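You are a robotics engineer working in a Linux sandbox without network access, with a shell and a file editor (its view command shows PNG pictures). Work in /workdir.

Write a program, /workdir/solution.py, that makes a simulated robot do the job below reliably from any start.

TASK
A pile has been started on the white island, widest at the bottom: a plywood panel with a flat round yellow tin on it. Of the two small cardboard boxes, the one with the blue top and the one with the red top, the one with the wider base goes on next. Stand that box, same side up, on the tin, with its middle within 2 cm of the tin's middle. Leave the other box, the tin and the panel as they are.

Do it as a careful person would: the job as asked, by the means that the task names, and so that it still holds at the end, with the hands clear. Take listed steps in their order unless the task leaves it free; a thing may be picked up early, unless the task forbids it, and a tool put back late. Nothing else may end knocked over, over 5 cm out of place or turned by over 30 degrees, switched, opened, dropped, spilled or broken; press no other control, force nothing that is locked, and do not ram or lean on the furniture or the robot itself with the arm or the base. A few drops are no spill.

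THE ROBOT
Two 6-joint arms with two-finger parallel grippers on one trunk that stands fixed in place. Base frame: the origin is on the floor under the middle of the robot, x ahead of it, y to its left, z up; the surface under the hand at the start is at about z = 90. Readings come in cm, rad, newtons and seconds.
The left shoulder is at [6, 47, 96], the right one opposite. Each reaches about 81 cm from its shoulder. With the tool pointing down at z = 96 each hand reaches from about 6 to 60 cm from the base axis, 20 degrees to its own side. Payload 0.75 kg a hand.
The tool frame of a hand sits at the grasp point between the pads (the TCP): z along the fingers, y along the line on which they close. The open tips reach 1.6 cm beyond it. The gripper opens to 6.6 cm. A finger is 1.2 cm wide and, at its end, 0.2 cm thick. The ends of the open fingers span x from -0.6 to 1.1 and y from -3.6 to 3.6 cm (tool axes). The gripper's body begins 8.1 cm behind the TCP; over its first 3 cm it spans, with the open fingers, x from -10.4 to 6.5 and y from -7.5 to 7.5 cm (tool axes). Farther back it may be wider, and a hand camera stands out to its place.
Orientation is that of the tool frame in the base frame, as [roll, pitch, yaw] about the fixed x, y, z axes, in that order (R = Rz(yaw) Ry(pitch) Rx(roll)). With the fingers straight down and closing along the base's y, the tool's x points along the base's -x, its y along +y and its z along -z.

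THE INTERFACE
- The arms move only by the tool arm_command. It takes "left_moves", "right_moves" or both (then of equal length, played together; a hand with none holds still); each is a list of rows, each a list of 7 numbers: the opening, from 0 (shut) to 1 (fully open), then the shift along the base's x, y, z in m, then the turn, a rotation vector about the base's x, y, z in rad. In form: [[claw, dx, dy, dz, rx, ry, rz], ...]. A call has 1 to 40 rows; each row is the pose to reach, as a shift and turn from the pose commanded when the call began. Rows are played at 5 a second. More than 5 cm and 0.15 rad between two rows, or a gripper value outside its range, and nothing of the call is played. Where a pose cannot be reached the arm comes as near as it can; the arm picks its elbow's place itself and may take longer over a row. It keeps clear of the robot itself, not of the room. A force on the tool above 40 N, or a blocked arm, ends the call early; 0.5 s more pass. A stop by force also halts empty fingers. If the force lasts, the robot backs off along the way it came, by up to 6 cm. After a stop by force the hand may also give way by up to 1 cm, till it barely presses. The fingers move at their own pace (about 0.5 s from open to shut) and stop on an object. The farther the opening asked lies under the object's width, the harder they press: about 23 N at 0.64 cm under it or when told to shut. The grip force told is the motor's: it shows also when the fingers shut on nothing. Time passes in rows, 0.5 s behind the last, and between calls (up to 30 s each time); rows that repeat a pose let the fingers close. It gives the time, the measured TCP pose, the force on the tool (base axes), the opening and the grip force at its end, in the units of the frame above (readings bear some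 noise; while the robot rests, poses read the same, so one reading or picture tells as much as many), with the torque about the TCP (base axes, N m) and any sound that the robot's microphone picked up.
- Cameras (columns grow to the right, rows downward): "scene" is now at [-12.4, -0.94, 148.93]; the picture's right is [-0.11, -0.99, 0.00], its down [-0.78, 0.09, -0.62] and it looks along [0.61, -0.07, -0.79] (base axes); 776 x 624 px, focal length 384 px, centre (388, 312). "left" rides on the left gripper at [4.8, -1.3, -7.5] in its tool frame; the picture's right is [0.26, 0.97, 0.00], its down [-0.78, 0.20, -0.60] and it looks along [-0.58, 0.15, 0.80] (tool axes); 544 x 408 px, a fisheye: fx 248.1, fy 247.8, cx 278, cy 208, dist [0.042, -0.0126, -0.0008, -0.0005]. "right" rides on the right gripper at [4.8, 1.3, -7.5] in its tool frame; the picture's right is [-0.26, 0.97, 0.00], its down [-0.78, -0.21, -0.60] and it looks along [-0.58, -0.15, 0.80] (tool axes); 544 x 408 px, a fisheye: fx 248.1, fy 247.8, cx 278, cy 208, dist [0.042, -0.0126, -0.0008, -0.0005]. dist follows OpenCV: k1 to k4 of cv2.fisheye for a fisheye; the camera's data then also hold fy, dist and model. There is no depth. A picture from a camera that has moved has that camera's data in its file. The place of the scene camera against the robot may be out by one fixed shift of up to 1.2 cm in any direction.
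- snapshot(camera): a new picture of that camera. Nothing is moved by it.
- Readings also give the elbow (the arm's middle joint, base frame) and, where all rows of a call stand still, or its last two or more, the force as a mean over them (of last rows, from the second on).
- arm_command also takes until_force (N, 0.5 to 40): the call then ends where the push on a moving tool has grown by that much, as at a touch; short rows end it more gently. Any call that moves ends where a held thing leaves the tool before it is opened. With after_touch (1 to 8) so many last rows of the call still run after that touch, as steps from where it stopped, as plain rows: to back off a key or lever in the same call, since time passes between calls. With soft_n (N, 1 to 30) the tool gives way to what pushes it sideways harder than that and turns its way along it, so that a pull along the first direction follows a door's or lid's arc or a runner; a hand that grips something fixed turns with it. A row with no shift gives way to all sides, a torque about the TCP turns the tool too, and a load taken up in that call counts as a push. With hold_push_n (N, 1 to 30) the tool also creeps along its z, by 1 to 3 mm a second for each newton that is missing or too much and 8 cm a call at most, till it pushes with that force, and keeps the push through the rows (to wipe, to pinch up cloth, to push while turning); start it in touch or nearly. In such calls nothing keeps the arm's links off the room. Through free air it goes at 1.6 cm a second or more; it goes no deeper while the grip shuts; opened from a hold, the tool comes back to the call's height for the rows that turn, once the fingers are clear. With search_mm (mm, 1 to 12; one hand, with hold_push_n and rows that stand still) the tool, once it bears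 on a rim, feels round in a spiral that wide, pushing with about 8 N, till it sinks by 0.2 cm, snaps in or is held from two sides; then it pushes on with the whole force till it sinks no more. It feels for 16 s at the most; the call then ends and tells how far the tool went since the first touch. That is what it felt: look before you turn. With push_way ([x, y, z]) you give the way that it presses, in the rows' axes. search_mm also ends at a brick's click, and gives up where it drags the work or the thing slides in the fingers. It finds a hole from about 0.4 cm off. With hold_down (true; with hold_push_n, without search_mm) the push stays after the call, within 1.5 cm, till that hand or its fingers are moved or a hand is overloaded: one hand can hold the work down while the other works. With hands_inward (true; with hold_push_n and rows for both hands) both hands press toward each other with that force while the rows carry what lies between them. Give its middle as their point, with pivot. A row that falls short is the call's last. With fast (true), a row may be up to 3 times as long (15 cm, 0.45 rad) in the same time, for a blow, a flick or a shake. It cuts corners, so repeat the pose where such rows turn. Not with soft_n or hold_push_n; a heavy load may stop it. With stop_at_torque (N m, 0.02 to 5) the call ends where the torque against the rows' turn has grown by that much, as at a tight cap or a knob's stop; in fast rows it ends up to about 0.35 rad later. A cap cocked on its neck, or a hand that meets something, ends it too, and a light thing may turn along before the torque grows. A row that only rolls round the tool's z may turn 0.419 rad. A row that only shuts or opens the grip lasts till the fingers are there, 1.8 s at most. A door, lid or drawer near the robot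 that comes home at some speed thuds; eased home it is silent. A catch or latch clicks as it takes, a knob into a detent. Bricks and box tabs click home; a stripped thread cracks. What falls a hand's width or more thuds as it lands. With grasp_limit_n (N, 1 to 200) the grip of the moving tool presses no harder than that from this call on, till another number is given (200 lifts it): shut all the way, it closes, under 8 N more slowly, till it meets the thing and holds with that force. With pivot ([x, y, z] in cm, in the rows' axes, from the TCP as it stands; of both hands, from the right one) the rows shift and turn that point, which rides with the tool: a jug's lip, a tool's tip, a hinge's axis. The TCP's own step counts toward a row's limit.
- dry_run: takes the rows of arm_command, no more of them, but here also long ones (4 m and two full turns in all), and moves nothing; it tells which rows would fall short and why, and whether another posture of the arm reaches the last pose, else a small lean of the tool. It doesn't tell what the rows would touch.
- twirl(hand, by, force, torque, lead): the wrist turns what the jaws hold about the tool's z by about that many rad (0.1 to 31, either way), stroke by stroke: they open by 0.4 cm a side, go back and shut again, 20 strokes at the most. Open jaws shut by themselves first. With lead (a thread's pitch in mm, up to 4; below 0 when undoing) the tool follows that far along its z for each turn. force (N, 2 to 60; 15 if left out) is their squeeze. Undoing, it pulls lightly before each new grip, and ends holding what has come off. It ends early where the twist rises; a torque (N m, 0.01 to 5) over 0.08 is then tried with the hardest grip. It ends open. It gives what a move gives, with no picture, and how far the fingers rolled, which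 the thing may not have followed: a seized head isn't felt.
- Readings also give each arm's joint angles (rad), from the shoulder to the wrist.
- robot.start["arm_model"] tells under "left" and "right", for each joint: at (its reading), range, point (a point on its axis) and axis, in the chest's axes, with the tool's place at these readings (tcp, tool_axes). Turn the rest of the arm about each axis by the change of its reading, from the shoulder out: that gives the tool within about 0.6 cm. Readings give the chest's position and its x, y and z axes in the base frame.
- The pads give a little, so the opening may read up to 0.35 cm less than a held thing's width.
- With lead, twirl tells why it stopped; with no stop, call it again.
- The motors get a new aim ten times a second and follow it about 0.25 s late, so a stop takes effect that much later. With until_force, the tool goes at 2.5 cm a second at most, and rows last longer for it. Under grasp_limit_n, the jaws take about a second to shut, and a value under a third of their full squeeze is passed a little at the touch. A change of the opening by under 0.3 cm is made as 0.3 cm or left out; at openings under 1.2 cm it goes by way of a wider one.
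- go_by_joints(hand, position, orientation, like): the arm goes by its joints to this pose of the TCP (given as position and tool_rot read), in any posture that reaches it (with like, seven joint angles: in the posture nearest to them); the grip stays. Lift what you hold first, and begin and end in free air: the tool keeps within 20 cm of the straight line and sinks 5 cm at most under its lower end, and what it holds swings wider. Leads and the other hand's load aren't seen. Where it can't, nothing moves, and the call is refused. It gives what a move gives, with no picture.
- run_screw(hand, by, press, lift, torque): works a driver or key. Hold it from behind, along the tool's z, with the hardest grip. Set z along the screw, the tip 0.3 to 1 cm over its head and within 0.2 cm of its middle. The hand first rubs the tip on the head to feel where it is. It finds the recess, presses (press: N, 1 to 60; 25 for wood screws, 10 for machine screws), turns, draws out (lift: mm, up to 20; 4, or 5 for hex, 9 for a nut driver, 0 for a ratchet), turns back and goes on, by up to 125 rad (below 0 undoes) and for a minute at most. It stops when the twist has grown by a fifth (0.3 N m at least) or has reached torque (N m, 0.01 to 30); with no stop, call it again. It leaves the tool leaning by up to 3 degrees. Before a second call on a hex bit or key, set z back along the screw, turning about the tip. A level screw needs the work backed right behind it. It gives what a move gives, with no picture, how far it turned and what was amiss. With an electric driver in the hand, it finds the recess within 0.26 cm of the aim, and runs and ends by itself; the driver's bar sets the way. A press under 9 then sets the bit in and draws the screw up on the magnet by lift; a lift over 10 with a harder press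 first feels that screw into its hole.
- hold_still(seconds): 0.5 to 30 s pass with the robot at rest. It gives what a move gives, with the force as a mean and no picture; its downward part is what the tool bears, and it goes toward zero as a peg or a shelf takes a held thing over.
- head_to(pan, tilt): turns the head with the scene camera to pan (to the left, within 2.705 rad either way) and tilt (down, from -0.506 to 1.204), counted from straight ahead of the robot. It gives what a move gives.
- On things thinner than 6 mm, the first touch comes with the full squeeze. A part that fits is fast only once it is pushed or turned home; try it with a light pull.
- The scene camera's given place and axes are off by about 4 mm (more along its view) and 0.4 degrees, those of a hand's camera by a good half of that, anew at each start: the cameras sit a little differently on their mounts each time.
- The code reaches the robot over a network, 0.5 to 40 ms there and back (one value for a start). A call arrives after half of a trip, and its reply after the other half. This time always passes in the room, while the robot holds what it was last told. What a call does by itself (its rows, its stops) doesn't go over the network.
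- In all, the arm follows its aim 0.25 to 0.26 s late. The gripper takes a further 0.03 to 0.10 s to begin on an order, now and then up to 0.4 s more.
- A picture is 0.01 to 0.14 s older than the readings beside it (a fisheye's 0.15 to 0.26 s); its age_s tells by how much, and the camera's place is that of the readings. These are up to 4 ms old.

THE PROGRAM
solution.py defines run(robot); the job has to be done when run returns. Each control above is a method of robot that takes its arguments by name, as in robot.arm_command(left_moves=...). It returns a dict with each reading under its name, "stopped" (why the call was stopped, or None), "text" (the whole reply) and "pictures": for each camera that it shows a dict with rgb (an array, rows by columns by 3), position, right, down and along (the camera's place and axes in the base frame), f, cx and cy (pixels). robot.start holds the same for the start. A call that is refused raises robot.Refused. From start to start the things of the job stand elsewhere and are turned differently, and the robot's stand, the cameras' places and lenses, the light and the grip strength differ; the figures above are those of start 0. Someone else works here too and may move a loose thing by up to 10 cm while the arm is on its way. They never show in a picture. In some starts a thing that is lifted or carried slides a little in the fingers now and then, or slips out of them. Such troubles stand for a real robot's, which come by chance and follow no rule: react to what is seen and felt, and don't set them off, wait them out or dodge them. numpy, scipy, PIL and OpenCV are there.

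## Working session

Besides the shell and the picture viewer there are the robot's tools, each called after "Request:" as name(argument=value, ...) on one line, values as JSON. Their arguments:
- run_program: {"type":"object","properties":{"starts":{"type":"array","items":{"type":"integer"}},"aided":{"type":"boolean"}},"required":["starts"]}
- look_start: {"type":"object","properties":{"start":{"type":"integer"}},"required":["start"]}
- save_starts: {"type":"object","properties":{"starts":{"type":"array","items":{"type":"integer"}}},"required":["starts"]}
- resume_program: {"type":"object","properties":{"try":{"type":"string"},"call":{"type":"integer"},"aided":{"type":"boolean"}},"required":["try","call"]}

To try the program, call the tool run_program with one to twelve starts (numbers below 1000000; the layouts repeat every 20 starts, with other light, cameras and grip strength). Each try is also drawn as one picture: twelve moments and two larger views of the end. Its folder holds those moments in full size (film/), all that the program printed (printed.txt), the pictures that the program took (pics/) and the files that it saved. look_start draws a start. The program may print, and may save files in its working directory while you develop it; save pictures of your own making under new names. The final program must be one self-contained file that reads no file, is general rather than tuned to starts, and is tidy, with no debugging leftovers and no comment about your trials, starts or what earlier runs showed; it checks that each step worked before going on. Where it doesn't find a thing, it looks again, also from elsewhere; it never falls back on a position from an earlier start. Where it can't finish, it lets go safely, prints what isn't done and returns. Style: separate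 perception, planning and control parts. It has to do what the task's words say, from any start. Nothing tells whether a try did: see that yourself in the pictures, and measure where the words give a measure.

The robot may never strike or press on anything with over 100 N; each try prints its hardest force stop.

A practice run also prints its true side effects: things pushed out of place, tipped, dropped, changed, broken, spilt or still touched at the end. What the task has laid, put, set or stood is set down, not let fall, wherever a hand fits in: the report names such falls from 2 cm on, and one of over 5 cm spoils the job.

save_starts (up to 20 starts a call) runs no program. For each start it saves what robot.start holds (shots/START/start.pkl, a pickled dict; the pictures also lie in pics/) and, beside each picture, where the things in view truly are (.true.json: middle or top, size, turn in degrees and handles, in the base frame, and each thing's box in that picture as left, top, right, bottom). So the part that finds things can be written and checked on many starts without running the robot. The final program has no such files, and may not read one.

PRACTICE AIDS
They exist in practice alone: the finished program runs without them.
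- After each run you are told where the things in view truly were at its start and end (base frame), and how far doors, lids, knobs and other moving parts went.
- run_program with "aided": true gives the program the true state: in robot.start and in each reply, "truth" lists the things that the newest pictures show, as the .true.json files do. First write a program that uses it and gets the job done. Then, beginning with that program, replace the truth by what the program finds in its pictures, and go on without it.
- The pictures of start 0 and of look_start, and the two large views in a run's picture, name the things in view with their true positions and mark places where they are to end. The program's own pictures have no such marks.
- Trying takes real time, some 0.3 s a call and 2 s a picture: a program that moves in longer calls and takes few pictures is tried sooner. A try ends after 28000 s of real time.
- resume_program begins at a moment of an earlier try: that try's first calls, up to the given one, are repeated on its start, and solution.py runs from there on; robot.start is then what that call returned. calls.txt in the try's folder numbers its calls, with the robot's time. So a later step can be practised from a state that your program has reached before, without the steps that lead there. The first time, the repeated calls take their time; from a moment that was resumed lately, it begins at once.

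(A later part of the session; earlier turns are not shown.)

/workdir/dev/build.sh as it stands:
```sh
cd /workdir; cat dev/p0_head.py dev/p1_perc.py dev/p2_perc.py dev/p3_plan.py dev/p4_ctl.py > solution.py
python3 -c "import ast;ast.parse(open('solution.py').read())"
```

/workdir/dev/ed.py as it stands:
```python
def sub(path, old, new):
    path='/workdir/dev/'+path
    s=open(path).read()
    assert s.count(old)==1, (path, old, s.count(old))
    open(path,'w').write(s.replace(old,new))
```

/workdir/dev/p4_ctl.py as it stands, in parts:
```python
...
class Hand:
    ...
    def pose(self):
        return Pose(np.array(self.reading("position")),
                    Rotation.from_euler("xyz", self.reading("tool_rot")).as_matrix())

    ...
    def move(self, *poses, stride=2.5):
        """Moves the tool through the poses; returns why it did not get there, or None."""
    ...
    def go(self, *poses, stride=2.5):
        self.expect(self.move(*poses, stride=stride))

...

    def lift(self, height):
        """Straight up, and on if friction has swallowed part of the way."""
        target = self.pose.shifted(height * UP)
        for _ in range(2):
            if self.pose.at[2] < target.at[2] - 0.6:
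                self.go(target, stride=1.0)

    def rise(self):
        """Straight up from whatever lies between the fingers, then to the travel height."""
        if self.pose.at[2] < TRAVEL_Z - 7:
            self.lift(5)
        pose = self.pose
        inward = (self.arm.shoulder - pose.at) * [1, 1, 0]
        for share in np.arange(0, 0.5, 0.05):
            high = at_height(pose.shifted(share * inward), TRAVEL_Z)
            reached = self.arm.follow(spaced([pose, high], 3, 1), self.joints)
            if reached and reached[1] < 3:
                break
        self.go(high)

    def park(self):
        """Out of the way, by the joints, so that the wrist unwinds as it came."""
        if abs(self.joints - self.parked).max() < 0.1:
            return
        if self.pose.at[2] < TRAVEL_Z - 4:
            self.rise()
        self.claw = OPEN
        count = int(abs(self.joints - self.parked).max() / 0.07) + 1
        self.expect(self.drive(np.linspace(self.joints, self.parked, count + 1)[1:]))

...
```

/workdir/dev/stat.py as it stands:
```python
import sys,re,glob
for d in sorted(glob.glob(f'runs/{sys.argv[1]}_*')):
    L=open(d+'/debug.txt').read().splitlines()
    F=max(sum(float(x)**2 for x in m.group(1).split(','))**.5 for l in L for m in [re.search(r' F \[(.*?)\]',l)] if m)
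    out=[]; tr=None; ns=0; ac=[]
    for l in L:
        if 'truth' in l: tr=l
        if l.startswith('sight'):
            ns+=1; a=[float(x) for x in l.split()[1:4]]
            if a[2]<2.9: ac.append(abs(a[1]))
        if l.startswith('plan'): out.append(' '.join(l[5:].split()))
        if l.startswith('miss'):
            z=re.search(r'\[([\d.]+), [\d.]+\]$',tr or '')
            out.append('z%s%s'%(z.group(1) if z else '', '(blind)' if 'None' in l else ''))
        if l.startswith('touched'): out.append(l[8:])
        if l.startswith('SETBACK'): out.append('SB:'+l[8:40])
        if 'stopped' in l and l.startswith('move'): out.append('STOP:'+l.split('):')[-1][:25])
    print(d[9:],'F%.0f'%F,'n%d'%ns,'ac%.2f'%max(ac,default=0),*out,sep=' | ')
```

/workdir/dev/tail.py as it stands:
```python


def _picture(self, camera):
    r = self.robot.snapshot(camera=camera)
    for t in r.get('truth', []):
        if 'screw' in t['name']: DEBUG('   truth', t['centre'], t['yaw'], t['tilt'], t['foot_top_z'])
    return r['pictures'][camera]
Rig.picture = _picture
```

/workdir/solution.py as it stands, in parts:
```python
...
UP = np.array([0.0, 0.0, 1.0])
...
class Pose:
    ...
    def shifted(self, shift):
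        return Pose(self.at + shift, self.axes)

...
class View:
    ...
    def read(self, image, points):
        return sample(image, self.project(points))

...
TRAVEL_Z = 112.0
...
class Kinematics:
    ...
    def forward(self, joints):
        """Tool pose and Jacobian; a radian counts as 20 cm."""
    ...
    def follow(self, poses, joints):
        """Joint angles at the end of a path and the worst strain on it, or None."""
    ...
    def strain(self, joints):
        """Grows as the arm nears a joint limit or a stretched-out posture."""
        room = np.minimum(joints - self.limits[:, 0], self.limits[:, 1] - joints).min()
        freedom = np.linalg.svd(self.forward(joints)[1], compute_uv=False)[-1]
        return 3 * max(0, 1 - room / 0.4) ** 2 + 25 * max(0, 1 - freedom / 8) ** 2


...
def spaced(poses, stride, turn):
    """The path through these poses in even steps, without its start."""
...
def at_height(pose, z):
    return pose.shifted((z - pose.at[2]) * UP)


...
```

Request:
run_program(starts=[100,101,104,106,110,112,113,118,129,134], aided=true)

```text
start 100: the program crashed; ended at 44 s after 29 calls; force stops 0; side effects: none; picture: runs/013_start100/film.png
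truly, at the start (base frame, cm): 16 mm screw box middle [15.0, -11.7, 92.5], turned -45.0 degrees; wax tin middle [24.7, 8.5, 92.2], turned -135.0 degrees; plywood back middle [24.7, 8.5, 90.6], turned -43.0 degrees; moisture meter switch middle [33.1, 21.8, 94.1], turned to 0.0 degrees (shut 0.0, open 90.0); staple gun lever middle [45.9, -21.0, 103.0], turned to -0.0 degrees (shut 0.0, open 22.0); moisture meter middle [35.9, 19.3, 91.4], turned -132.0 degrees; plywood cleat middle [37.8, -3.9, 90.9], turned -138.0 degrees; staple gun middle [44.9, -20.1, 95.5], turned -132.0 degrees; cover cap box middle [5.7, 0.0, 94.2], turned -135.0 degrees; clamp carton middle [51.1, 31.8, 95.5], turned -60.0 degrees
truly, at the end (base frame, cm): 16 mm screw box middle [14.6, -11.3, 92.5], turned 35.0 degrees; wax tin middle [24.7, 8.5, 92.2], turned -135.0 degrees; moisture meter switch middle [33.1, 21.8, 94.1], turned to 0.0 degrees (shut 0.0, open 90.0); cover cap box middle [5.7, 0.0, 94.2], turned -135.0 degrees; moisture meter middle [35.9, 19.3, 91.4], turned -132.0 degrees; staple gun lever middle [45.9, -21.0, 103.0], turned to -0.0 degrees (shut 0.0, open 22.0); staple gun middle [44.9, -20.1, 95.5], turned -132.0 degrees; plywood back middle [24.7, 8.5, 90.6], turned -43.0 degrees; plywood cleat middle [37.8, -3.9, 90.9], turned -138.0 degrees; clamp carton middle [51.1, 31.8, 95.5], turned -60.0 degrees
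truly, parts that move: moisture meter switch turns from 0 (shut) to 90 (open) degrees: 0 at the start, 0 to 0 on the way, 0 at the end; staple gun lever turns from 0 (shut) to 22 (open) degrees: -0 at the start, -0 to -0 on the way, -0 at the end
The blue box has the wider base: 8.4 x 5.9 cm against 6.9 x 4.5 cm.
Traceback (most recent call last):
  File "solution.py", line 1272, in run
    hand.park()
    ~~~~~~~~~^^
  File "solution.py", line 925, in park
    self.rise()
    ~~~~~~~~~^^
  File "solution.py", line 918, in rise
    self.go(high)
    ~~~~~~~^^^^^^
  File "solution.py", line 870, in go
    self.expect(self.move(*poses, stride=stride))
    ~~~~~~~~~~~^^^^^^^^^^^^^^^^^^^^^^^^^^^^^^^^^^
  File "solution.py", line 874, in expect
    raise Setback(f"the {self.side} arm did not get through ({stopped})")
<run_path>.Setback: the right arm did not get through (the pose is out of reach)

start 101: the program crashed; ended at 43 s after 27 calls; force stops 0; side effects: none; picture: runs/013_start101/film.png
truly, at the start (base frame, cm): 16 mm screw box middle [17.9, -22.4, 92.5], turned -45.0 degrees; wax tin middle [28.3, 5.0, 92.2], turned -135.0 degrees; staple gun lever middle [49.4, -24.6, 103.0], turned to -0.0 degrees (shut 0.0, open 22.0); staple gun middle [48.4, -23.7, 95.5], turned -132.0 degrees; plywood cleat middle [41.4, -7.4, 90.9], turned -138.0 degrees; moisture meter switch middle [36.7, 18.3, 94.1], turned to 0.0 degrees (shut 0.0, open 90.0); clamp carton middle [54.6, 28.2, 95.5], turned -60.0 degrees; cover cap box middle [9.2, -3.5, 94.2], turned -135.0 degrees; moisture meter middle [39.4, 15.8, 91.4], turned -132.0 degrees; plywood back middle [28.3, 5.0, 90.6], turned -43.0 degrees
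truly, at the end (base frame, cm): 16 mm screw box middle [20.6, -13.6, 92.5], turned 49.0 degrees; wax tin middle [28.3, 5.0, 92.2], turned -135.0 degrees; cover cap box middle [9.2, -3.5, 94.2], turned -135.0 degrees; staple gun middle [48.4, -23.7, 95.5], turned -132.0 degrees; moisture meter switch middle [36.7, 18.3, 94.1], turned to 0.0 degrees (shut 0.0, open 90.0); staple gun lever middle [49.4, -24.6, 103.0], turned to -0.0 degrees (shut 0.0, open 22.0); plywood cleat middle [41.4, -7.4, 90.9], turned -138.0 degrees; plywood back middle [28.3, 5.0, 90.6], turned -43.0 degrees; moisture meter middle [39.4, 15.8, 91.4], turned -132.0 degrees; clamp carton middle [54.6, 28.2, 95.5], turned -60.0 degrees
truly, parts that move: staple gun lever turns from 0 (shut) to 22 (open) degrees: -0 at the start, -0 to -0 on the way, -0 at the end; moisture meter switch turns from 0 (shut) to 90 (open) degrees: 0 at the start, 0 to 0 on the way, 0 at the end
The blue box has the wider base: 8.5 x 6.0 cm against 7.1 x 4.5 cm.
Traceback (most recent call last):
  File "solution.py", line 1272, in run
    hand.park()
    ~~~~~~~~~^^
  File "solution.py", line 925, in park
    self.rise()
    ~~~~~~~~~^^
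  File "solution.py", line 918, in rise
    self.go(high)
    ~~~~~~~^^^^^^
  File "solution.py", line 870, in go
    self.expect(self.move(*poses, stride=stride))
    ~~~~~~~~~~~^^^^^^^^^^^^^^^^^^^^^^^^^^^^^^^^^^
  File "solution.py", line 874, in expect
    raise Setback(f"the {self.side} arm did not get through ({stopped})")
<run_path>.Setback: the right arm did not get through (the pose is out of reach)

start 104: the program crashed; ended at 44 s after 29 calls; force stops 0; side effects: none; picture: runs/013_start104/film.png
truly, at the start (base frame, cm): 16 mm screw box middle [12.4, -10.7, 92.5], turned -45.0 degrees; wax tin middle [24.7, 8.5, 92.2], turned -135.0 degrees; staple gun lever middle [45.9, -21.0, 103.0], turned to -0.0 degrees (shut 0.0, open 22.0); plywood back middle [24.7, 8.5, 90.6], turned -43.0 degrees; staple gun middle [44.9, -20.1, 95.5], turned -132.0 degrees; moisture meter switch middle [33.1, 21.8, 94.1], turned to 0.0 degrees (shut 0.0, open 90.0); moisture meter middle [35.9, 19.3, 91.4], turned -132.0 degrees; plywood cleat middle [37.8, -3.9, 90.9], turned -138.0 degrees; cover cap box middle [5.7, 0.0, 94.2], turned -135.0 degrees; clamp carton middle [51.1, 31.8, 95.5], turned -60.0 degrees; oak rail middle [64.0, -39.2, 90.9], turned -47.0 degrees
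truly, at the end (base frame, cm): 16 mm screw box middle [20.4, -13.4, 92.5], turned 34.0 degrees; wax tin middle [24.7, 8.5, 92.2], turned -135.0 degrees; moisture meter switch middle [33.1, 21.8, 94.1], turned to 0.0 degrees (shut 0.0, open 90.0); staple gun lever middle [45.9, -21.0, 103.0], turned to -0.0 degrees (shut 0.0, open 22.0); cover cap box middle [5.7, 0.0, 94.2], turned -135.0 degrees; staple gun middle [44.9, -20.1, 95.5], turned -132.0 degrees; moisture meter middle [35.9, 19.3, 91.4], turned -132.0 degrees; plywood back middle [24.7, 8.5, 90.6], turned -43.0 degrees; plywood cleat middle [37.8, -3.9, 90.9], turned -138.0 degrees; clamp carton middle [51.1, 31.8, 95.5], turned -60.0 degrees
truly, parts that move: staple gun lever turns from 0 (shut) to 22 (open) degrees: -0 at the start, -0 to -0 on the way, -0 at the end; moisture meter switch turns from 0 (shut) to 90 (open) degrees: 0 at the start, 0 to 0 on the way, 0 at the end
The blue box has the wider base: 8.4 x 6.0 cm against 7.0 x 4.5 cm.
Traceback (most recent call last):
  File "solution.py", line 1272, in run
    hand.park()
    ~~~~~~~~~^^
  File "solution.py", line 925, in park
    self.rise()
    ~~~~~~~~~^^
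  File "solution.py", line 918, in rise
    self.go(high)
    ~~~~~~~^^^^^^
  File "solution.py", line 870, in go
    self.expect(self.move(*poses, stride=stride))
    ~~~~~~~~~~~^^^^^^^^^^^^^^^^^^^^^^^^^^^^^^^^^^
  File "solution.py", line 874, in expect
    raise Setback(f"the {self.side} arm did not get through ({stopped})")
<run_path>.Setback: the right arm did not get through (the pose is out of reach)

start 106: the program ran to its end; ended at 109 s after 83 calls; force stops 0; side effects: none; picture: runs/013_start106/film.png
truly, at the start (base frame, cm): 16 mm screw box middle [13.1, -16.2, 92.5], turned -45.0 degrees; wax tin middle [24.7, 8.5, 92.2], turned -135.0 degrees; staple gun lever middle [45.9, -21.0, 103.0], turned to -0.0 degrees (shut 0.0, open 22.0); plywood back middle [24.7, 8.5, 90.6], turned -43.0 degrees; staple gun middle [44.9, -20.1, 95.5], turned -132.0 degrees; moisture meter switch middle [33.1, 21.8, 94.1], turned to 0.0 degrees (shut 0.0, open 90.0); plywood cleat middle [37.8, -3.9, 90.9], turned -138.0 degrees; moisture meter middle [35.9, 19.3, 91.4], turned -132.0 degrees; cover cap box middle [5.7, 0.0, 94.2], turned -135.0 degrees; clamp carton middle [51.1, 31.8, 95.5], turned -60.0 degrees; cordless drill middle [72.1, 0.0, 99.6], turned 41.0 degrees
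truly, at the end (base frame, cm): 16 mm screw box middle [24.8, 8.6, 95.6], turned -75.0 degrees; wax tin middle [24.8, 8.5, 92.2], turned -135.0 degrees; moisture meter switch middle [33.1, 21.8, 94.1], turned to 0.0 degrees (shut 0.0, open 90.0); staple gun lever middle [45.9, -21.0, 103.0], turned to -0.0 degrees (shut 0.0, open 22.0); moisture meter middle [35.9, 19.3, 91.4], turned -132.0 degrees; staple gun middle [44.9, -20.1, 95.5], turned -132.0 degrees; plywood back middle [24.7, 8.5, 90.6], turned -43.0 degrees; clamp carton middle [51.1, 31.8, 95.5], turned -60.0 degrees; cover cap box middle [5.7, 0.0, 94.2], turned -135.0 degrees
truly, parts that move: staple gun lever turns from 0 (shut) to 22 (open) degrees: -0 at the start, -0 to -0 on the way, -0 at the end; moisture meter switch turns from 0 (shut) to 90 (open) degrees: 0 at the start, 0 to 0 on the way, 0 at the end
The blue box has the wider base: 8.7 x 6.1 cm against 7.1 x 4.6 cm.
prelude the hand's camera does not see the box where it should be
The blue box has the wider base: 8.7 x 6.1 cm against 7.1 x 4.6 cm.
result 0.20009735761035186

start 110: the program ran to its end; ended at 175 s after 128 calls; force stops 0; side effects: none; picture: runs/013_start110/film.png
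truly, at the start (base frame, cm): 16 mm screw box middle [20.2, -16.0, 92.5], turned -45.0 degrees; wax tin middle [28.3, 4.9, 92.2], turned -135.0 degrees; plywood back middle [28.3, 4.9, 90.6], turned -43.0 degrees; moisture meter switch middle [36.7, 18.3, 94.1], turned to 0.0 degrees (shut 0.0, open 90.0); moisture meter middle [39.4, 15.8, 91.4], turned -132.0 degrees; staple gun lever middle [49.4, -24.6, 103.0], turned to -0.0 degrees (shut 0.0, open 22.0); plywood cleat middle [41.4, -7.4, 90.9], turned -138.0 degrees; cover cap box middle [9.2, -3.5, 94.2], turned -135.0 degrees; staple gun middle [48.4, -23.7, 95.5], turned -132.0 degrees; clamp carton middle [54.6, 28.2, 95.5], turned -60.0 degrees
truly, at the end (base frame, cm): 16 mm screw box middle [28.2, 4.8, 95.6], turned 50.0 degrees; wax tin middle [28.3, 5.0, 92.2], turned -135.0 degrees; moisture meter switch middle [36.7, 18.3, 94.1], turned to 0.0 degrees (shut 0.0, open 90.0); staple gun lever middle [49.4, -24.6, 103.0], turned to -0.0 degrees (shut 0.0, open 22.0); staple gun middle [48.4, -23.7, 95.5], turned -132.0 degrees; moisture meter middle [39.4, 15.8, 91.4], turned -132.0 degrees; cover cap box middle [9.2, -3.5, 94.2], turned -135.0 degrees; plywood back middle [28.3, 5.0, 90.6], turned -43.0 degrees; clamp carton middle [54.6, 28.2, 95.5], turned -60.0 degrees; plywood cleat middle [41.4, -7.4, 90.9], turned -138.0 degrees
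truly, parts that move: moisture meter switch turns from 0 (shut) to 90 (open) degrees: 0 at the start, 0 to 0 on the way, 0 at the end; staple gun lever turns from 0 (shut) to 22 (open) degrees: -0 at the start, -0 to -0 on the way, -0 at the end
The blue box has the wider base: 8.5 x 6.1 cm against 7.0 x 4.6 cm.
The blue box has the wider base: 8.5 x 6.1 cm against 7.0 x 4.6 cm.
The box slid 2.5 cm in the fingers.
Setback: the box hangs by its rim and is put down to be taken anew.
Setback: the box slipped out of the fingers.
result 0.09717850647303054

start 112: the program ran to its end; ended at 123 s after 96 calls; force stops 0; side effects: none; picture: runs/013_start112/film.png
truly, at the start (base frame, cm): 16 mm screw box middle [19.7, -18.7, 92.5], turned -45.0 degrees; wax tin middle [24.7, 8.5, 92.2], turned -135.0 degrees; staple gun lever middle [45.9, -21.0, 103.0], turned to -0.0 degrees (shut 0.0, open 22.0); plywood back middle [24.7, 8.5, 90.6], turned -43.0 degrees; staple gun middle [44.9, -20.1, 95.5], turned -132.0 degrees; plywood cleat middle [37.8, -3.9, 90.9], turned -138.0 degrees; moisture meter switch middle [33.1, 21.8, 94.1], turned to 0.0 degrees (shut 0.0, open 90.0); moisture meter middle [35.9, 19.3, 91.4], turned -132.0 degrees; cover cap box middle [5.7, 0.0, 94.2], turned -135.0 degrees; clamp carton middle [51.1, 31.8, 95.5], turned -60.0 degrees; cordless drill middle [72.1, 0.0, 99.6], turned 41.0 degrees; oak rail middle [64.0, -39.2, 90.9], turned -47.0 degrees; drill trigger middle [72.8, -0.9, 101.8], slid to -0.0 (shut 0.0, open 1.2)
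truly, at the end (base frame, cm): 16 mm screw box middle [24.4, 8.7, 95.6], turned -74.0 degrees; wax tin middle [24.7, 8.5, 92.2], turned -135.0 degrees; moisture meter switch middle [33.1, 21.8, 94.1], turned to 0.0 degrees (shut 0.0, open 90.0); staple gun lever middle [45.9, -21.0, 103.0], turned to -0.0 degrees (shut 0.0, open 22.0); moisture meter middle [35.9, 19.3, 91.4], turned -132.0 degrees; staple gun middle [44.9, -20.1, 95.5], turned -132.0 degrees; plywood back middle [24.7, 8.5, 90.6], turned -43.0 degrees; clamp carton middle [51.1, 31.8, 95.5], turned -60.0 degrees; cover cap box middle [5.7, 0.0, 94.2], turned -135.0 degrees
truly, parts that move: staple gun lever turns from 0 (shut) to 22 (open) degrees: -0 at the start, -0 to -0 on the way, -0 at the end; moisture meter switch turns from 0 (shut) to 90 (open) degrees: 0 at the start, 0 to 0 on the way, 0 at the end; drill trigger slides from 0 (shut) to 12 (open) mm: -0 at the start, -0 to -0 on the way, -0 at the end
The blue box has the wider base: 8.5 x 6.1 cm against 7.0 x 4.6 cm.
The blue box has the wider base: 8.5 x 6.1 cm against 7.1 x 4.6 cm.
Setback: the box slipped out of the fingers.
The box slid 0.6 cm in the fingers.
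result 0.3828562311134063

start 113: the program ran to its end; ended at 112 s after 81 calls; force stops 0; side effects: none; picture: runs/013_start113/film.png
truly, at the start (base frame, cm): 16 mm screw box middle [33.4, -19.4, 92.5], turned -45.0 degrees; wax tin middle [31.8, 8.5, 92.2], turned -135.0 degrees; plywood back middle [31.8, 8.5, 90.6], turned -43.0 degrees; cover cap box middle [12.7, 0.0, 94.2], turned -135.0 degrees; moisture meter switch middle [40.2, 21.8, 94.1], turned to 0.0 degrees (shut 0.0, open 90.0); staple gun lever middle [52.9, -21.0, 103.0], turned to -0.0 degrees (shut 0.0, open 22.0); moisture meter middle [43.0, 19.3, 91.4], turned -132.0 degrees; staple gun middle [51.9, -20.1, 95.5], turned -132.0 degrees; plywood cleat middle [44.9, -3.9, 90.9], turned -138.0 degrees; clamp carton middle [58.1, 31.8, 95.5], turned -60.0 degrees
truly, at the end (base frame, cm): 16 mm screw box middle [31.5, 8.7, 95.6], turned -84.0 degrees; wax tin middle [31.8, 8.5, 92.2], turned -135.0 degrees; moisture meter switch middle [40.2, 21.8, 94.1], turned to 0.0 degrees (shut 0.0, open 90.0); moisture meter middle [43.0, 19.3, 91.4], turned -132.0 degrees; staple gun lever middle [52.9, -21.0, 103.0], turned to -0.0 degrees (shut 0.0, open 22.0); plywood back middle [31.8, 8.5, 90.6], turned -43.0 degrees; staple gun middle [51.9, -20.1, 95.5], turned -132.0 degrees; cover cap box middle [12.7, 0.0, 94.2], turned -135.0 degrees
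truly, parts that move: moisture meter switch turns from 0 (shut) to 90 (open) degrees: 0 at the start, 0 to 0 on the way, 0 at the end; staple gun lever turns from 0 (shut) to 22 (open) degrees: -0 at the start, -0 to -0 on the way, -0 at the end
The blue box has the wider base: 8.3 x 5.9 cm against 7.0 x 4.5 cm.
prelude the box is not where it was seen
The blue box has the wider base: 8.4 x 5.8 cm against 7.0 x 4.5 cm.
result 0.2681983761032205

start 118: the program crashed; ended at 47 s after 28 calls; force stops 0; side effects: none; picture: runs/013_start118/film.png
truly, at the start (base frame, cm): 16 mm screw box middle [21.9, -12.2, 92.5], turned -45.0 degrees; wax tin middle [24.7, 8.5, 92.2], turned -135.0 degrees; staple gun lever middle [45.9, -21.0, 103.0], turned to -0.0 degrees (shut 0.0, open 22.0); plywood back middle [24.7, 8.5, 90.6], turned -43.0 degrees; staple gun middle [44.9, -20.1, 95.5], turned -132.0 degrees; moisture meter switch middle [33.1, 21.8, 94.1], turned to 0.0 degrees (shut 0.0, open 90.0); moisture meter middle [35.9, 19.3, 91.4], turned -132.0 degrees; plywood cleat middle [37.8, -3.9, 90.9], turned -138.0 degrees; cover cap box middle [5.7, 0.0, 94.2], turned -135.0 degrees; clamp carton middle [51.1, 31.8, 95.5], turned -60.0 degrees; oak rail middle [64.0, -39.2, 90.9], turned -47.0 degrees; cordless drill middle [72.1, 0.0, 99.6], turned 41.0 degrees; drill trigger middle [72.8, -0.9, 101.8], slid to -0.0 (shut 0.0, open 1.2)
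truly, at the end (base frame, cm): 16 mm screw box middle [16.7, -17.0, 92.5], turned 30.0 degrees; wax tin middle [24.7, 8.5, 92.2], turned -135.0 degrees; moisture meter switch middle [33.1, 21.8, 94.1], turned to 0.0 degrees (shut 0.0, open 90.0); cover cap box middle [5.7, 0.0, 94.2], turned -135.0 degrees; moisture meter middle [35.9, 19.3, 91.4], turned -132.0 degrees; staple gun lever middle [45.9, -21.0, 103.0], turned to -0.0 degrees (shut 0.0, open 22.0); staple gun middle [44.9, -20.1, 95.5], turned -132.0 degrees; plywood back middle [24.7, 8.5, 90.6], turned -43.0 degrees; clamp carton middle [51.1, 31.8, 95.5], turned -60.0 degrees; plywood cleat middle [37.8, -3.9, 90.9], turned -138.0 degrees
truly, parts that move: staple gun lever turns from 0 (shut) to 22 (open) degrees: -0 at the start, -0 to -0 on the way, -0 at the end; moisture meter switch turns from 0 (shut) to 90 (open) degrees: 0 at the start, 0 to 0 on the way, 0 at the end; drill trigger slides from 0 (shut) to 12 (open) mm: -0 at the start, -0 to -0 on the way, -0 at the end
The blue box has the wider base: 8.4 x 5.9 cm against 6.9 x 4.5 cm.
Traceback (most recent call last):
  File "solution.py", line 1272, in run
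    hand.park()
    ~~~~~~~~~^^
  File "solution.py", line 925, in park
    self.rise()
    ~~~~~~~~~^^
  File "solution.py", line 918, in rise
    self.go(high)
    ~~~~~~~^^^^^^
  File "solution.py", line 870, in go
    self.expect(self.move(*poses, stride=stride))
    ~~~~~~~~~~~^^^^^^^^^^^^^^^^^^^^^^^^^^^^^^^^^^
  File "solution.py", line 874, in expect
    raise Setback(f"the {self.side} arm did not get through ({stopped})")
<run_path>.Setback: the right arm did not get through (the pose is out of reach)

start 129: the program ran to its end; ended at 170 s after 129 calls; force stops 0; side effects: none; picture: runs/013_start129/film.png
truly, at the start (base frame, cm): 16 mm screw box middle [18.2, -7.9, 92.5], turned -45.0 degrees; wax tin middle [24.7, 15.6, 92.2], turned -135.0 degrees; moisture meter switch middle [33.1, 28.9, 94.1], turned to 0.0 degrees (shut 0.0, open 90.0); staple gun lever middle [45.9, -14.0, 103.0], turned to -0.0 degrees (shut 0.0, open 22.0); plywood back middle [24.7, 15.6, 90.6], turned -43.0 degrees; moisture meter middle [35.9, 26.4, 91.4], turned -132.0 degrees; staple gun middle [44.9, -13.1, 95.5], turned -132.0 degrees; plywood cleat middle [37.8, 3.2, 90.9], turned -138.0 degrees; cover cap box middle [5.7, 7.1, 94.2], turned -135.0 degrees; clamp carton middle [51.1, 38.8, 95.5], turned -60.0 degrees; cordless drill middle [72.1, 7.0, 99.6], turned 41.0 degrees; drill trigger middle [72.8, 6.2, 101.8], slid to -0.0 (shut 0.0, open 1.2)
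truly, at the end (base frame, cm): 16 mm screw box middle [24.4, 15.3, 95.6], turned -83.0 degrees; wax tin middle [24.7, 15.6, 92.2], turned -135.0 degrees; moisture meter switch middle [33.1, 28.9, 94.1], turned to 0.0 degrees (shut 0.0, open 90.0); moisture meter middle [35.9, 26.4, 91.4], turned -132.0 degrees; plywood back middle [24.7, 15.6, 90.6], turned -43.0 degrees; staple gun lever middle [45.9, -14.0, 103.0], turned to -0.0 degrees (shut 0.0, open 22.0); clamp carton middle [51.1, 38.8, 95.5], turned -60.0 degrees; cover cap box middle [5.7, 7.1, 94.2], turned -135.0 degrees; staple gun middle [44.9, -13.1, 95.5], turned -132.0 degrees
truly, parts that move: moisture meter switch turns from 0 (shut) to 90 (open) degrees: 0 at the start, 0 to 0 on the way, 0 at the end; staple gun lever turns from 0 (shut) to 22 (open) degrees: -0 at the start, -0 to -0 on the way, -0 at the end; drill trigger slides from 0 (shut) to 12 (open) mm: -0 at the start, -0 to -0 on the way, -0 at the end
The blue box has the wider base: 8.4 x 6.0 cm against 7.1 x 4.5 cm.
The blue box has the wider base: 8.5 x 6.0 cm against 7.1 x 4.5 cm.
Setback: the box slipped out of the fingers.
The box slid 2.9 cm in the fingers.
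Setback: the box hangs by its rim and is put down to be taken anew.
result 0.24413638409252833

start 134: the program crashed; ended at 49 s after 27 calls; force stops 0; side effects: none; picture: runs/013_start134/film.png
truly, at the start (base frame, cm): 16 mm screw box middle [27.5, -17.6, 92.5], turned -45.0 degrees; wax tin middle [24.7, 8.5, 92.2], turned -135.0 degrees; staple gun lever middle [45.9, -21.0, 103.0], turned to -0.0 degrees (shut 0.0, open 22.0); plywood back middle [24.7, 8.5, 90.6], turned -43.0 degrees; staple gun middle [44.9, -20.1, 95.5], turned -132.0 degrees; plywood cleat middle [37.8, -3.9, 90.9], turned -138.0 degrees; moisture meter switch middle [33.1, 21.8, 94.1], turned to 0.0 degrees (shut 0.0, open 90.0); moisture meter middle [35.9, 19.3, 91.4], turned -132.0 degrees; cover cap box middle [5.7, 0.0, 94.2], turned -135.0 degrees; clamp carton middle [51.1, 31.8, 95.5], turned -60.0 degrees; cordless drill middle [72.1, 0.0, 99.6], turned 41.0 degrees; oak rail middle [64.0, -39.2, 90.9], turned -47.0 degrees
truly, at the end (base frame, cm): 16 mm screw box middle [26.5, -14.0, 92.5], turned -139.0 degrees; wax tin middle [24.7, 8.5, 92.2], turned -135.0 degrees; staple gun lever middle [45.9, -21.0, 103.0], turned to -0.0 degrees (shut 0.0, open 22.0); moisture meter switch middle [33.1, 21.8, 94.1], turned to 0.0 degrees (shut 0.0, open 90.0); staple gun middle [44.9, -20.1, 95.5], turned -132.0 degrees; moisture meter middle [35.9, 19.3, 91.4], turned -132.0 degrees; cover cap box middle [5.7, 0.0, 94.2], turned -135.0 degrees; plywood cleat middle [37.8, -3.9, 90.9], turned -138.0 degrees; plywood back middle [24.7, 8.5, 90.6], turned -43.0 degrees; clamp carton middle [51.1, 31.8, 95.5], turned -60.0 degrees
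truly, parts that move: staple gun lever turns from 0 (shut) to 22 (open) degrees: -0 at the start, -0 to -0 on the way, -0 at the end; moisture meter switch turns from 0 (shut) to 90 (open) degrees: 0 at the start, 0 to 0 on the way, 0 at the end
The blue box has the wider base: 8.4 x 6.0 cm against 7.1 x 4.6 cm.
Traceback (most recent call last):
  File "solution.py", line 1272, in run
    hand.park()
    ~~~~~~~~~^^
  File "solution.py", line 925, in park
    self.rise()
    ~~~~~~~~~^^
  File "solution.py", line 918, in rise
    self.go(high)
    ~~~~~~~^^^^^^
  File "solution.py", line 870, in go
    self.expect(self.move(*poses, stride=stride))
    ~~~~~~~~~~~^^^^^^^^^^^^^^^^^^^^^^^^^^^^^^^^^^
  File "solution.py", line 874, in expect
    raise Setback(f"the {self.side} arm did not get through ({stopped})")
<run_path>.Setback: the right arm did not get through (the pose is out of reach)
```

```bash
cd /workdir/dev; python3 - <<'E'
from ed import sub
s=open('p4_ctl.py').read()
i=s.index('    def lift(self, height):'); j=s.index('    def park(self):')
s=s[:i]+'''    def lift(self, height):
        """Straight up as far as the arm can, and on if friction has swallowed part of the way."""
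        target = self.pose.shifted(height * UP)
        for _ in range(2):
            if self.pose.at[2] < target.at[2] - 0.6:
                self.move(target, stride=1.0)

    def rise(self):
        """Clear of what lies between the fingers, then as straight as may be to the travel height."""
        if self.pose.at[2] < TRAVEL_Z - 7:
            self.lift(5)
        for share in np.arange(0, 0.7, 0.05):
            eased = self.arm.forward(self.joints + share * (self.parked - self.joints))[0]
            high = at_height(eased, TRAVEL_Z)
            reached = self.arm.follow(spaced([self.pose, high], 2.5, 0.1), self.joints)
            if reached and reached[1] < max(3, self.arm.strain(self.joints)):
                break
        self.go(high)

'''+s[j:]
open('p4_ctl.py','w').write(s)
E
cd ..; python3 dev/stat.py 013 2>&1 | cut -c1-400; sh dev/build.sh; cat dev/tail.py dev/prelude.py >> solution.py; echo 'SEED=0' >> solution.py
```

```text
start100 | F21 | n7 | ac0.06
start101 | F21 | n6 | ac0.10
start104 | F19 | n7 | ac0.12
start106 | F28 | n15 | ac0.10 | SB:PRELUDE-END | right [103.79 32. 103.79] cost 3.5 z 98.8 | z94.7 | True gap -0.07 | z93.1
start110 | F22 | n26 | ac0.11 | SB:PRELUDE-END | right [-165.75 32. 114.25] cost 5.4 z 98.8 | SB:the box hangs by its rim and is  | right [16.99 26. 46.99] cost 5.8 z 98.8 | STOP: the held thing left the  | SB:the box slipped out of the finge | right [19.1 26. 49.1] cost 7.8 z 98.8 | z94.5(blind) | True gap 0.28 | z93.1(blind)
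start112 | F26 | n19 | ac0.08 | SB:PRELUDE-END | right [174.71 32. 94.71] cost 4.7 z 98.9 | STOP: the held thing left the  | SB:the box slipped out of the finge | right [164.5 32. 104.5] cost 4.0 z 98.9 | z94.2 | True gap -0.08 | z93.1
start113 | F22 | n15 | ac0.15 | SB:PRELUDE-END | right [108.43 37. 93.43] cost 3.7 z 98.5 | z94.6 | True gap 0.04 | z93.1
start118 | F17 | n6 | ac0.08
start129 | F31 | n27 | ac0.24 | SB:PRELUDE-END | right [101.22 42. 101.22] cost 9.8 z 98.6 | STOP: the held thing left the  | SB:the box slipped out of the finge | right [101.91 37. 86.91] cost 9.3 z 98.6 | SB:the box hangs by its rim and is  | right [100.49 42. 100.49] cost 11.8 z 98.6 | z94.7 | True gap -0.19 | z93.1
start134 | F23 | n6 | ac0.04
```

Request:
run_program(starts=[100,101,104,118,134,102,107,115], aided=true)

```text
start 100: the program ran to its end; ended at 101 s after 71 calls; force stops 0; side effects: none; picture: runs/014_start100/film.png
truly, at the start (base frame, cm): 16 mm screw box middle [15.0, -11.7, 92.5], turned -45.0 degrees; wax tin middle [24.7, 8.5, 92.2], turned -135.0 degrees; plywood back middle [24.7, 8.5, 90.6], turned -43.0 degrees; moisture meter switch middle [33.1, 21.8, 94.1], turned to 0.0 degrees (shut 0.0, open 90.0); staple gun lever middle [45.9, -21.0, 103.0], turned to -0.0 degrees (shut 0.0, open 22.0); moisture meter middle [35.9, 19.3, 91.4], turned -132.0 degrees; plywood cleat middle [37.8, -3.9, 90.9], turned -138.0 degrees; staple gun middle [44.9, -20.1, 95.5], turned -132.0 degrees; cover cap box middle [5.7, 0.0, 94.2], turned -135.0 degrees; clamp carton middle [51.1, 31.8, 95.5], turned -60.0 degrees
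truly, at the end (base frame, cm): 16 mm screw box middle [24.4, 8.4, 95.6], turned 53.0 degrees; wax tin middle [24.7, 8.5, 92.2], turned -135.0 degrees; moisture meter switch middle [33.1, 21.8, 94.1], turned to 0.0 degrees (shut 0.0, open 90.0); staple gun lever middle [45.9, -21.0, 103.0], turned to -0.0 degrees (shut 0.0, open 22.0); moisture meter middle [35.9, 19.3, 91.4], turned -132.0 degrees; staple gun middle [44.9, -20.1, 95.5], turned -132.0 degrees; plywood back middle [24.7, 8.5, 90.6], turned -43.0 degrees; clamp carton middle [51.1, 31.8, 95.5], turned -60.0 degrees; cover cap box middle [5.7, 0.0, 94.2], turned -135.0 degrees
truly, parts that move: moisture meter switch turns from 0 (shut) to 90 (open) degrees: 0 at the start, 0 to 0 on the way, 0 at the end; staple gun lever turns from 0 (shut) to 22 (open) degrees: -0 at the start, -0 to -0 on the way, -0 at the end
The blue box has the wider base: 8.4 x 5.9 cm against 6.9 x 4.5 cm.
The blue box has the wider base: 8.3 x 5.9 cm against 6.9 x 4.4 cm.
The box slid 0.7 cm in the fingers.
result 0.6065470971031766

start 101: the program ran to its end; ended at 99 s after 71 calls; force stops 0; side effects: none; picture: runs/014_start101/film.png
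truly, at the start (base frame, cm): 16 mm screw box middle [17.9, -22.4, 92.5], turned -45.0 degrees; wax tin middle [28.3, 5.0, 92.2], turned -135.0 degrees; staple gun lever middle [49.4, -24.6, 103.0], turned to -0.0 degrees (shut 0.0, open 22.0); staple gun middle [48.4, -23.7, 95.5], turned -132.0 degrees; plywood cleat middle [41.4, -7.4, 90.9], turned -138.0 degrees; moisture meter switch middle [36.7, 18.3, 94.1], turned to 0.0 degrees (shut 0.0, open 90.0); clamp carton middle [54.6, 28.2, 95.5], turned -60.0 degrees; cover cap box middle [9.2, -3.5, 94.2], turned -135.0 degrees; moisture meter middle [39.4, 15.8, 91.4], turned -132.0 degrees; plywood back middle [28.3, 5.0, 90.6], turned -43.0 degrees
truly, at the end (base frame, cm): 16 mm screw box middle [30.0, 4.9, 95.6], turned 54.0 degrees; wax tin middle [28.3, 5.0, 92.2], turned -135.0 degrees; moisture meter switch middle [36.7, 18.3, 94.1], turned to 0.0 degrees (shut 0.0, open 90.0); staple gun lever middle [49.4, -24.6, 103.0], turned to -0.0 degrees (shut 0.0, open 22.0); moisture meter middle [39.4, 15.8, 91.4], turned -132.0 degrees; staple gun middle [48.4, -23.7, 95.5], turned -132.0 degrees; cover cap box middle [9.2, -3.5, 94.2], turned -135.0 degrees; plywood back middle [28.3, 5.0, 90.6], turned -43.0 degrees; clamp carton middle [54.6, 28.2, 95.5], turned -60.0 degrees; plywood cleat middle [41.4, -7.4, 90.9], turned -138.0 degrees
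truly, parts that move: staple gun lever turns from 0 (shut) to 22 (open) degrees: -0 at the start, -0 to -0 on the way, -0 at the end; moisture meter switch turns from 0 (shut) to 90 (open) degrees: 0 at the start, 0 to 0 on the way, 0 at the end
The blue box has the wider base: 8.5 x 6.0 cm against 7.1 x 4.5 cm.
The blue box has the wider base: 8.1 x 5.8 cm against 7.1 x 4.5 cm.
result 0.1427840688384425

start 104: the program ran to its end; ended at 100 s after 71 calls; force stops 0; side effects: none; picture: runs/014_start104/film.png
truly, at the start (base frame, cm): 16 mm screw box middle [12.4, -10.7, 92.5], turned -45.0 degrees; wax tin middle [24.7, 8.5, 92.2], turned -135.0 degrees; staple gun lever middle [45.9, -21.0, 103.0], turned to -0.0 degrees (shut 0.0, open 22.0); plywood back middle [24.7, 8.5, 90.6], turned -43.0 degrees; staple gun middle [44.9, -20.1, 95.5], turned -132.0 degrees; moisture meter switch middle [33.1, 21.8, 94.1], turned to 0.0 degrees (shut 0.0, open 90.0); moisture meter middle [35.9, 19.3, 91.4], turned -132.0 degrees; plywood cleat middle [37.8, -3.9, 90.9], turned -138.0 degrees; cover cap box middle [5.7, 0.0, 94.2], turned -135.0 degrees; clamp carton middle [51.1, 31.8, 95.5], turned -60.0 degrees; oak rail middle [64.0, -39.2, 90.9], turned -47.0 degrees
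truly, at the end (base frame, cm): 16 mm screw box middle [25.1, 8.7, 95.6], turned 48.0 degrees; wax tin middle [24.8, 8.5, 92.2], turned -135.0 degrees; moisture meter switch middle [33.1, 21.8, 94.1], turned to 0.0 degrees (shut 0.0, open 90.0); staple gun lever middle [45.9, -21.0, 103.0], turned to -0.0 degrees (shut 0.0, open 22.0); moisture meter middle [35.9, 19.3, 91.4], turned -132.0 degrees; staple gun middle [44.9, -20.1, 95.5], turned -132.0 degrees; plywood back middle [24.7, 8.5, 90.6], turned -43.0 degrees; clamp carton middle [51.1, 31.8, 95.5], turned -60.0 degrees; cover cap box middle [5.7, 0.0, 94.2], turned -135.0 degrees
truly, parts that move: staple gun lever turns from 0 (shut) to 22 (open) degrees: -0 at the start, -0 to -0 on the way, -0 at the end; moisture meter switch turns from 0 (shut) to 90 (open) degrees: 0 at the start, 0 to 0 on the way, 0 at the end
The blue box has the wider base: 8.4 x 6.0 cm against 7.0 x 4.5 cm.
The blue box has the wider base: 8.4 x 6.0 cm against 7.0 x 4.5 cm.
result 0.6934105677620404

start 118: the program ran to its end; ended at 358 s after 237 calls; force stops 0; side effects: none; picture: runs/014_start118/film.png
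truly, at the start (base frame, cm): 16 mm screw box middle [21.9, -12.2, 92.5], turned -45.0 degrees; wax tin middle [24.7, 8.5, 92.2], turned -135.0 degrees; staple gun lever middle [45.9, -21.0, 103.0], turned to -0.0 degrees (shut 0.0, open 22.0); plywood back middle [24.7, 8.5, 90.6], turned -43.0 degrees; staple gun middle [44.9, -20.1, 95.5], turned -132.0 degrees; moisture meter switch middle [33.1, 21.8, 94.1], turned to 0.0 degrees (shut 0.0, open 90.0); moisture meter middle [35.9, 19.3, 91.4], turned -132.0 degrees; plywood cleat middle [37.8, -3.9, 90.9], turned -138.0 degrees; cover cap box middle [5.7, 0.0, 94.2], turned -135.0 degrees; clamp carton middle [51.1, 31.8, 95.5], turned -60.0 degrees; oak rail middle [64.0, -39.2, 90.9], turned -47.0 degrees; cordless drill middle [72.1, 0.0, 99.6], turned 41.0 degrees; drill trigger middle [72.8, -0.9, 101.8], slid to -0.0 (shut 0.0, open 1.2)
truly, at the end (base frame, cm): 16 mm screw box middle [25.9, -16.4, 92.5], turned -83.0 degrees; wax tin middle [24.7, 8.5, 92.2], turned -135.0 degrees; moisture meter switch middle [33.1, 21.8, 94.1], turned to 0.0 degrees (shut 0.0, open 90.0); staple gun lever middle [45.9, -21.0, 103.0], turned to -0.0 degrees (shut 0.0, open 22.0); moisture meter middle [35.9, 19.3, 91.4], turned -132.0 degrees; staple gun middle [44.9, -20.1, 95.5], turned -132.0 degrees; plywood back middle [24.7, 8.5, 90.6], turned -43.0 degrees; clamp carton middle [51.1, 31.8, 95.5], turned -60.0 degrees; cover cap box middle [5.7, 0.0, 94.2], turned -135.0 degrees; plywood cleat middle [37.8, -3.9, 90.9], turned -138.0 degrees
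truly, parts that move: staple gun lever turns from 0 (shut) to 22 (open) degrees: -0 at the start, -0 to -0 on the way, -0 at the end; moisture meter switch turns from 0 (shut) to 90 (open) degrees: 0 at the start, 0 to 0 on the way, 0 at the end; drill trigger slides from 0 (shut) to 12 (open) mm: -0 at the start, -0 to -0 on the way, -0 at the end
The blue box has the wider base: 8.3 x 5.9 cm against 6.9 x 4.5 cm.
prelude the hand's camera does not see the box where it should be
The blue box has the wider base: 8.9 x 6.1 cm against 6.9 x 4.5 cm.
Setback: the box hangs by its rim and is put down to be taken anew.
Setback: the box hangs by its rim and is put down to be taken anew.
Setback: the box hangs by its rim and is put down to be taken anew.
Setback: the box hangs by its rim and is put down to be taken anew.
Setback: the box hangs by its rim and is put down to be taken anew.
Setback: the box hangs by its rim and is put down to be taken anew.
Setback: the box hangs by its rim and is put down to be taken anew.
result None

start 134: the program ran to its end; ended at 115 s after 82 calls; force stops 0; side effects: none; picture: runs/014_start134/film.png
truly, at the start (base frame, cm): 16 mm screw box middle [27.5, -17.6, 92.5], turned -45.0 degrees; wax tin middle [24.7, 8.5, 92.2], turned -135.0 degrees; staple gun lever middle [45.9, -21.0, 103.0], turned to -0.0 degrees (shut 0.0, open 22.0); plywood back middle [24.7, 8.5, 90.6], turned -43.0 degrees; staple gun middle [44.9, -20.1, 95.5], turned -132.0 degrees; plywood cleat middle [37.8, -3.9, 90.9], turned -138.0 degrees; moisture meter switch middle [33.1, 21.8, 94.1], turned to 0.0 degrees (shut 0.0, open 90.0); moisture meter middle [35.9, 19.3, 91.4], turned -132.0 degrees; cover cap box middle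 [5.7, 0.0, 94.2], turned -135.0 degrees; clamp carton middle [51.1, 31.8, 95.5], turned -60.0 degrees; cordless drill middle [72.1, 0.0, 99.6], turned 41.0 degrees; oak rail middle [64.0, -39.2, 90.9], turned -47.0 degrees
truly, at the end (base frame, cm): 16 mm screw box middle [25.4, 8.9, 95.6], turned -92.0 degrees; wax tin middle [24.7, 8.5, 92.2], turned -135.0 degrees; moisture meter switch middle [33.1, 21.8, 94.1], turned to 0.0 degrees (shut 0.0, open 90.0); staple gun lever middle [45.9, -21.0, 103.0], turned to -0.0 degrees (shut 0.0, open 22.0); moisture meter middle [35.9, 19.3, 91.4], turned -132.0 degrees; staple gun middle [44.9, -20.1, 95.5], turned -132.0 degrees; plywood back middle [24.7, 8.5, 90.6], turned -43.0 degrees; clamp carton middle [51.1, 31.8, 95.5], turned -60.0 degrees; cover cap box middle [5.7, 0.0, 94.2], turned -135.0 degrees
truly, parts that move: staple gun lever turns from 0 (shut) to 22 (open) degrees: -0 at the start, -0 to -0 on the way, -0 at the end; moisture meter switch turns from 0 (shut) to 90 (open) degrees: 0 at the start, 0 to 0 on the way, 0 at the end
The blue box has the wider base: 8.4 x 6.0 cm against 7.1 x 4.6 cm.
prelude the box is not where it was seen
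The blue box has the wider base: 8.3 x 5.8 cm against 7.1 x 4.6 cm.
result 0.3692682221685766

start 102: the program ran to its end; ended at 111 s after 87 calls; force stops 0; side effects: none; picture: runs/014_start102/film.png
truly, at the start (base frame, cm): 16 mm screw box middle [18.8, -10.3, 92.5], turned -45.0 degrees; wax tin middle [24.7, 15.6, 92.2], turned -135.0 degrees; moisture meter switch middle [33.1, 28.9, 94.1], turned to 0.0 degrees (shut 0.0, open 90.0); plywood back middle [24.7, 15.6, 90.6], turned -43.0 degrees; staple gun lever middle [45.9, -14.0, 103.0], turned to -0.0 degrees (shut 0.0, open 22.0); moisture meter middle [35.9, 26.4, 91.4], turned -132.0 degrees; staple gun middle [44.9, -13.1, 95.5], turned -132.0 degrees; plywood cleat middle [37.8, 3.2, 90.9], turned -138.0 degrees; cover cap box middle [5.7, 7.1, 94.2], turned -135.0 degrees; clamp carton middle [51.1, 38.8, 95.5], turned -60.0 degrees; cordless drill middle [72.1, 7.0, 99.6], turned 41.0 degrees
truly, at the end (base frame, cm): 16 mm screw box middle [24.7, 15.6, 95.6], turned -90.0 degrees; wax tin middle [24.8, 15.6, 92.2], turned -135.0 degrees; moisture meter switch middle [33.1, 28.9, 94.1], turned to 0.0 degrees (shut 0.0, open 90.0); moisture meter middle [35.9, 26.4, 91.4], turned -132.0 degrees; plywood back middle [24.7, 15.6, 90.6], turned -43.0 degrees; staple gun lever middle [45.9, -14.0, 103.0], turned to -0.0 degrees (shut 0.0, open 22.0); clamp carton middle [51.1, 38.8, 95.5], turned -60.0 degrees; cover cap box middle [5.7, 7.1, 94.2], turned -135.0 degrees; staple gun middle [44.9, -13.1, 95.5], turned -132.0 degrees
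truly, parts that move: moisture meter switch turns from 0 (shut) to 90 (open) degrees: 0 at the start, 0 to 0 on the way, 0 at the end; staple gun lever turns from 0 (shut) to 22 (open) degrees: -0 at the start, -0 to -0 on the way, -0 at the end
The blue box has the wider base: 8.4 x 6.0 cm against 7.1 x 4.5 cm.
prelude the box is not where it was seen
The blue box has the wider base: 8.4 x 6.0 cm against 7.1 x 4.5 cm.
The box slid 0.4 cm in the fingers.
result 0.13398624239768148

start 107: the program ran to its end; ended at 93 s after 72 calls; force stops 0; side effects: none; picture: runs/014_start107/film.png
truly, at the start (base frame, cm): 16 mm screw box middle [20.3, -7.6, 92.5], turned -45.0 degrees; wax tin middle [31.8, 8.5, 92.2], turned -135.0 degrees; moisture meter switch middle [40.2, 21.8, 94.1], turned to 0.0 degrees (shut 0.0, open 90.0); plywood back middle [31.8, 8.5, 90.6], turned -43.0 degrees; moisture meter middle [43.0, 19.3, 91.4], turned -132.0 degrees; cover cap box middle [12.7, 0.0, 94.2], turned -135.0 degrees; plywood cleat middle [44.9, -3.9, 90.9], turned -138.0 degrees; staple gun lever middle [52.9, -21.0, 103.0], turned to -0.0 degrees (shut 0.0, open 22.0); staple gun middle [51.9, -20.1, 95.5], turned -132.0 degrees; clamp carton middle [58.1, 31.8, 95.5], turned -60.0 degrees
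truly, at the end (base frame, cm): 16 mm screw box middle [31.5, 8.4, 95.6], turned -85.0 degrees; wax tin middle [31.8, 8.5, 92.2], turned -135.0 degrees; moisture meter switch middle [40.2, 21.8, 94.1], turned to 0.0 degrees (shut 0.0, open 90.0); moisture meter middle [43.0, 19.3, 91.4], turned -132.0 degrees; staple gun lever middle [52.9, -21.0, 103.0], turned to -0.0 degrees (shut 0.0, open 22.0); plywood back middle [31.8, 8.5, 90.6], turned -43.0 degrees; staple gun middle [51.9, -20.1, 95.5], turned -132.0 degrees; cover cap box middle [12.7, 0.0, 94.2], turned -135.0 degrees
truly, parts that move: moisture meter switch turns from 0 (shut) to 90 (open) degrees: 0 at the start, 0 to 0 on the way, 0 at the end; staple gun lever turns from 0 (shut) to 22 (open) degrees: -0 at the start, -0 to -0 on the way, -0 at the end
The blue box has the wider base: 8.2 x 5.8 cm against 6.9 x 4.5 cm.
The blue box has the wider base: 8.3 x 5.9 cm against 6.9 x 4.4 cm.
result 0.29609644965618725

start 115: the program ran to its end; ended at 164 s after 134 calls; force stops 0; side effects: none; picture: runs/014_start115/film.png
truly, at the start (base frame, cm): 16 mm screw box middle [18.5, -11.8, 92.5], turned -45.0 degrees; wax tin middle [31.8, 8.5, 92.2], turned -135.0 degrees; plywood back middle [31.8, 8.5, 90.6], turned -43.0 degrees; cover cap box middle [12.7, 0.0, 94.2], turned -135.0 degrees; moisture meter switch middle [40.2, 21.8, 94.1], turned to 0.0 degrees (shut 0.0, open 90.0); moisture meter middle [43.0, 19.3, 91.4], turned -132.0 degrees; plywood cleat middle [44.9, -3.9, 90.9], turned -138.0 degrees; staple gun lever middle [52.9, -21.0, 103.0], turned to -0.0 degrees (shut 0.0, open 22.0); staple gun middle [51.9, -20.1, 95.5], turned -132.0 degrees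; clamp carton middle [58.1, 31.8, 95.5], turned -60.0 degrees
truly, at the end (base frame, cm): 16 mm screw box middle [31.5, 8.4, 95.6], turned -92.0 degrees; wax tin middle [31.8, 8.5, 92.2], turned -135.0 degrees; moisture meter switch middle [40.2, 21.8, 94.1], turned to 0.0 degrees (shut 0.0, open 90.0); moisture meter middle [43.0, 19.3, 91.4], turned -132.0 degrees; staple gun lever middle [52.9, -21.0, 103.0], turned to -0.0 degrees (shut 0.0, open 22.0); plywood back middle [31.8, 8.5, 90.6], turned -43.0 degrees; staple gun middle [51.9, -20.1, 95.5], turned -132.0 degrees; cover cap box middle [12.7, 0.0, 94.2], turned -135.0 degrees
truly, parts that move: moisture meter switch turns from 0 (shut) to 90 (open) degrees: 0 at the start, 0 to 0 on the way, 0 at the end; staple gun lever turns from 0 (shut) to 22 (open) degrees: -0 at the start, -0 to -0 on the way, -0 at the end
The blue box has the wider base: 8.4 x 6.0 cm against 7.1 x 4.5 cm.
The blue box has the wider base: 8.5 x 6.0 cm against 7.1 x 4.5 cm.
Setback: the hand's camera does not see the box where it should be.
Setback: the hand's camera does not see the box where it should be.
result 0.40231690329757036
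```

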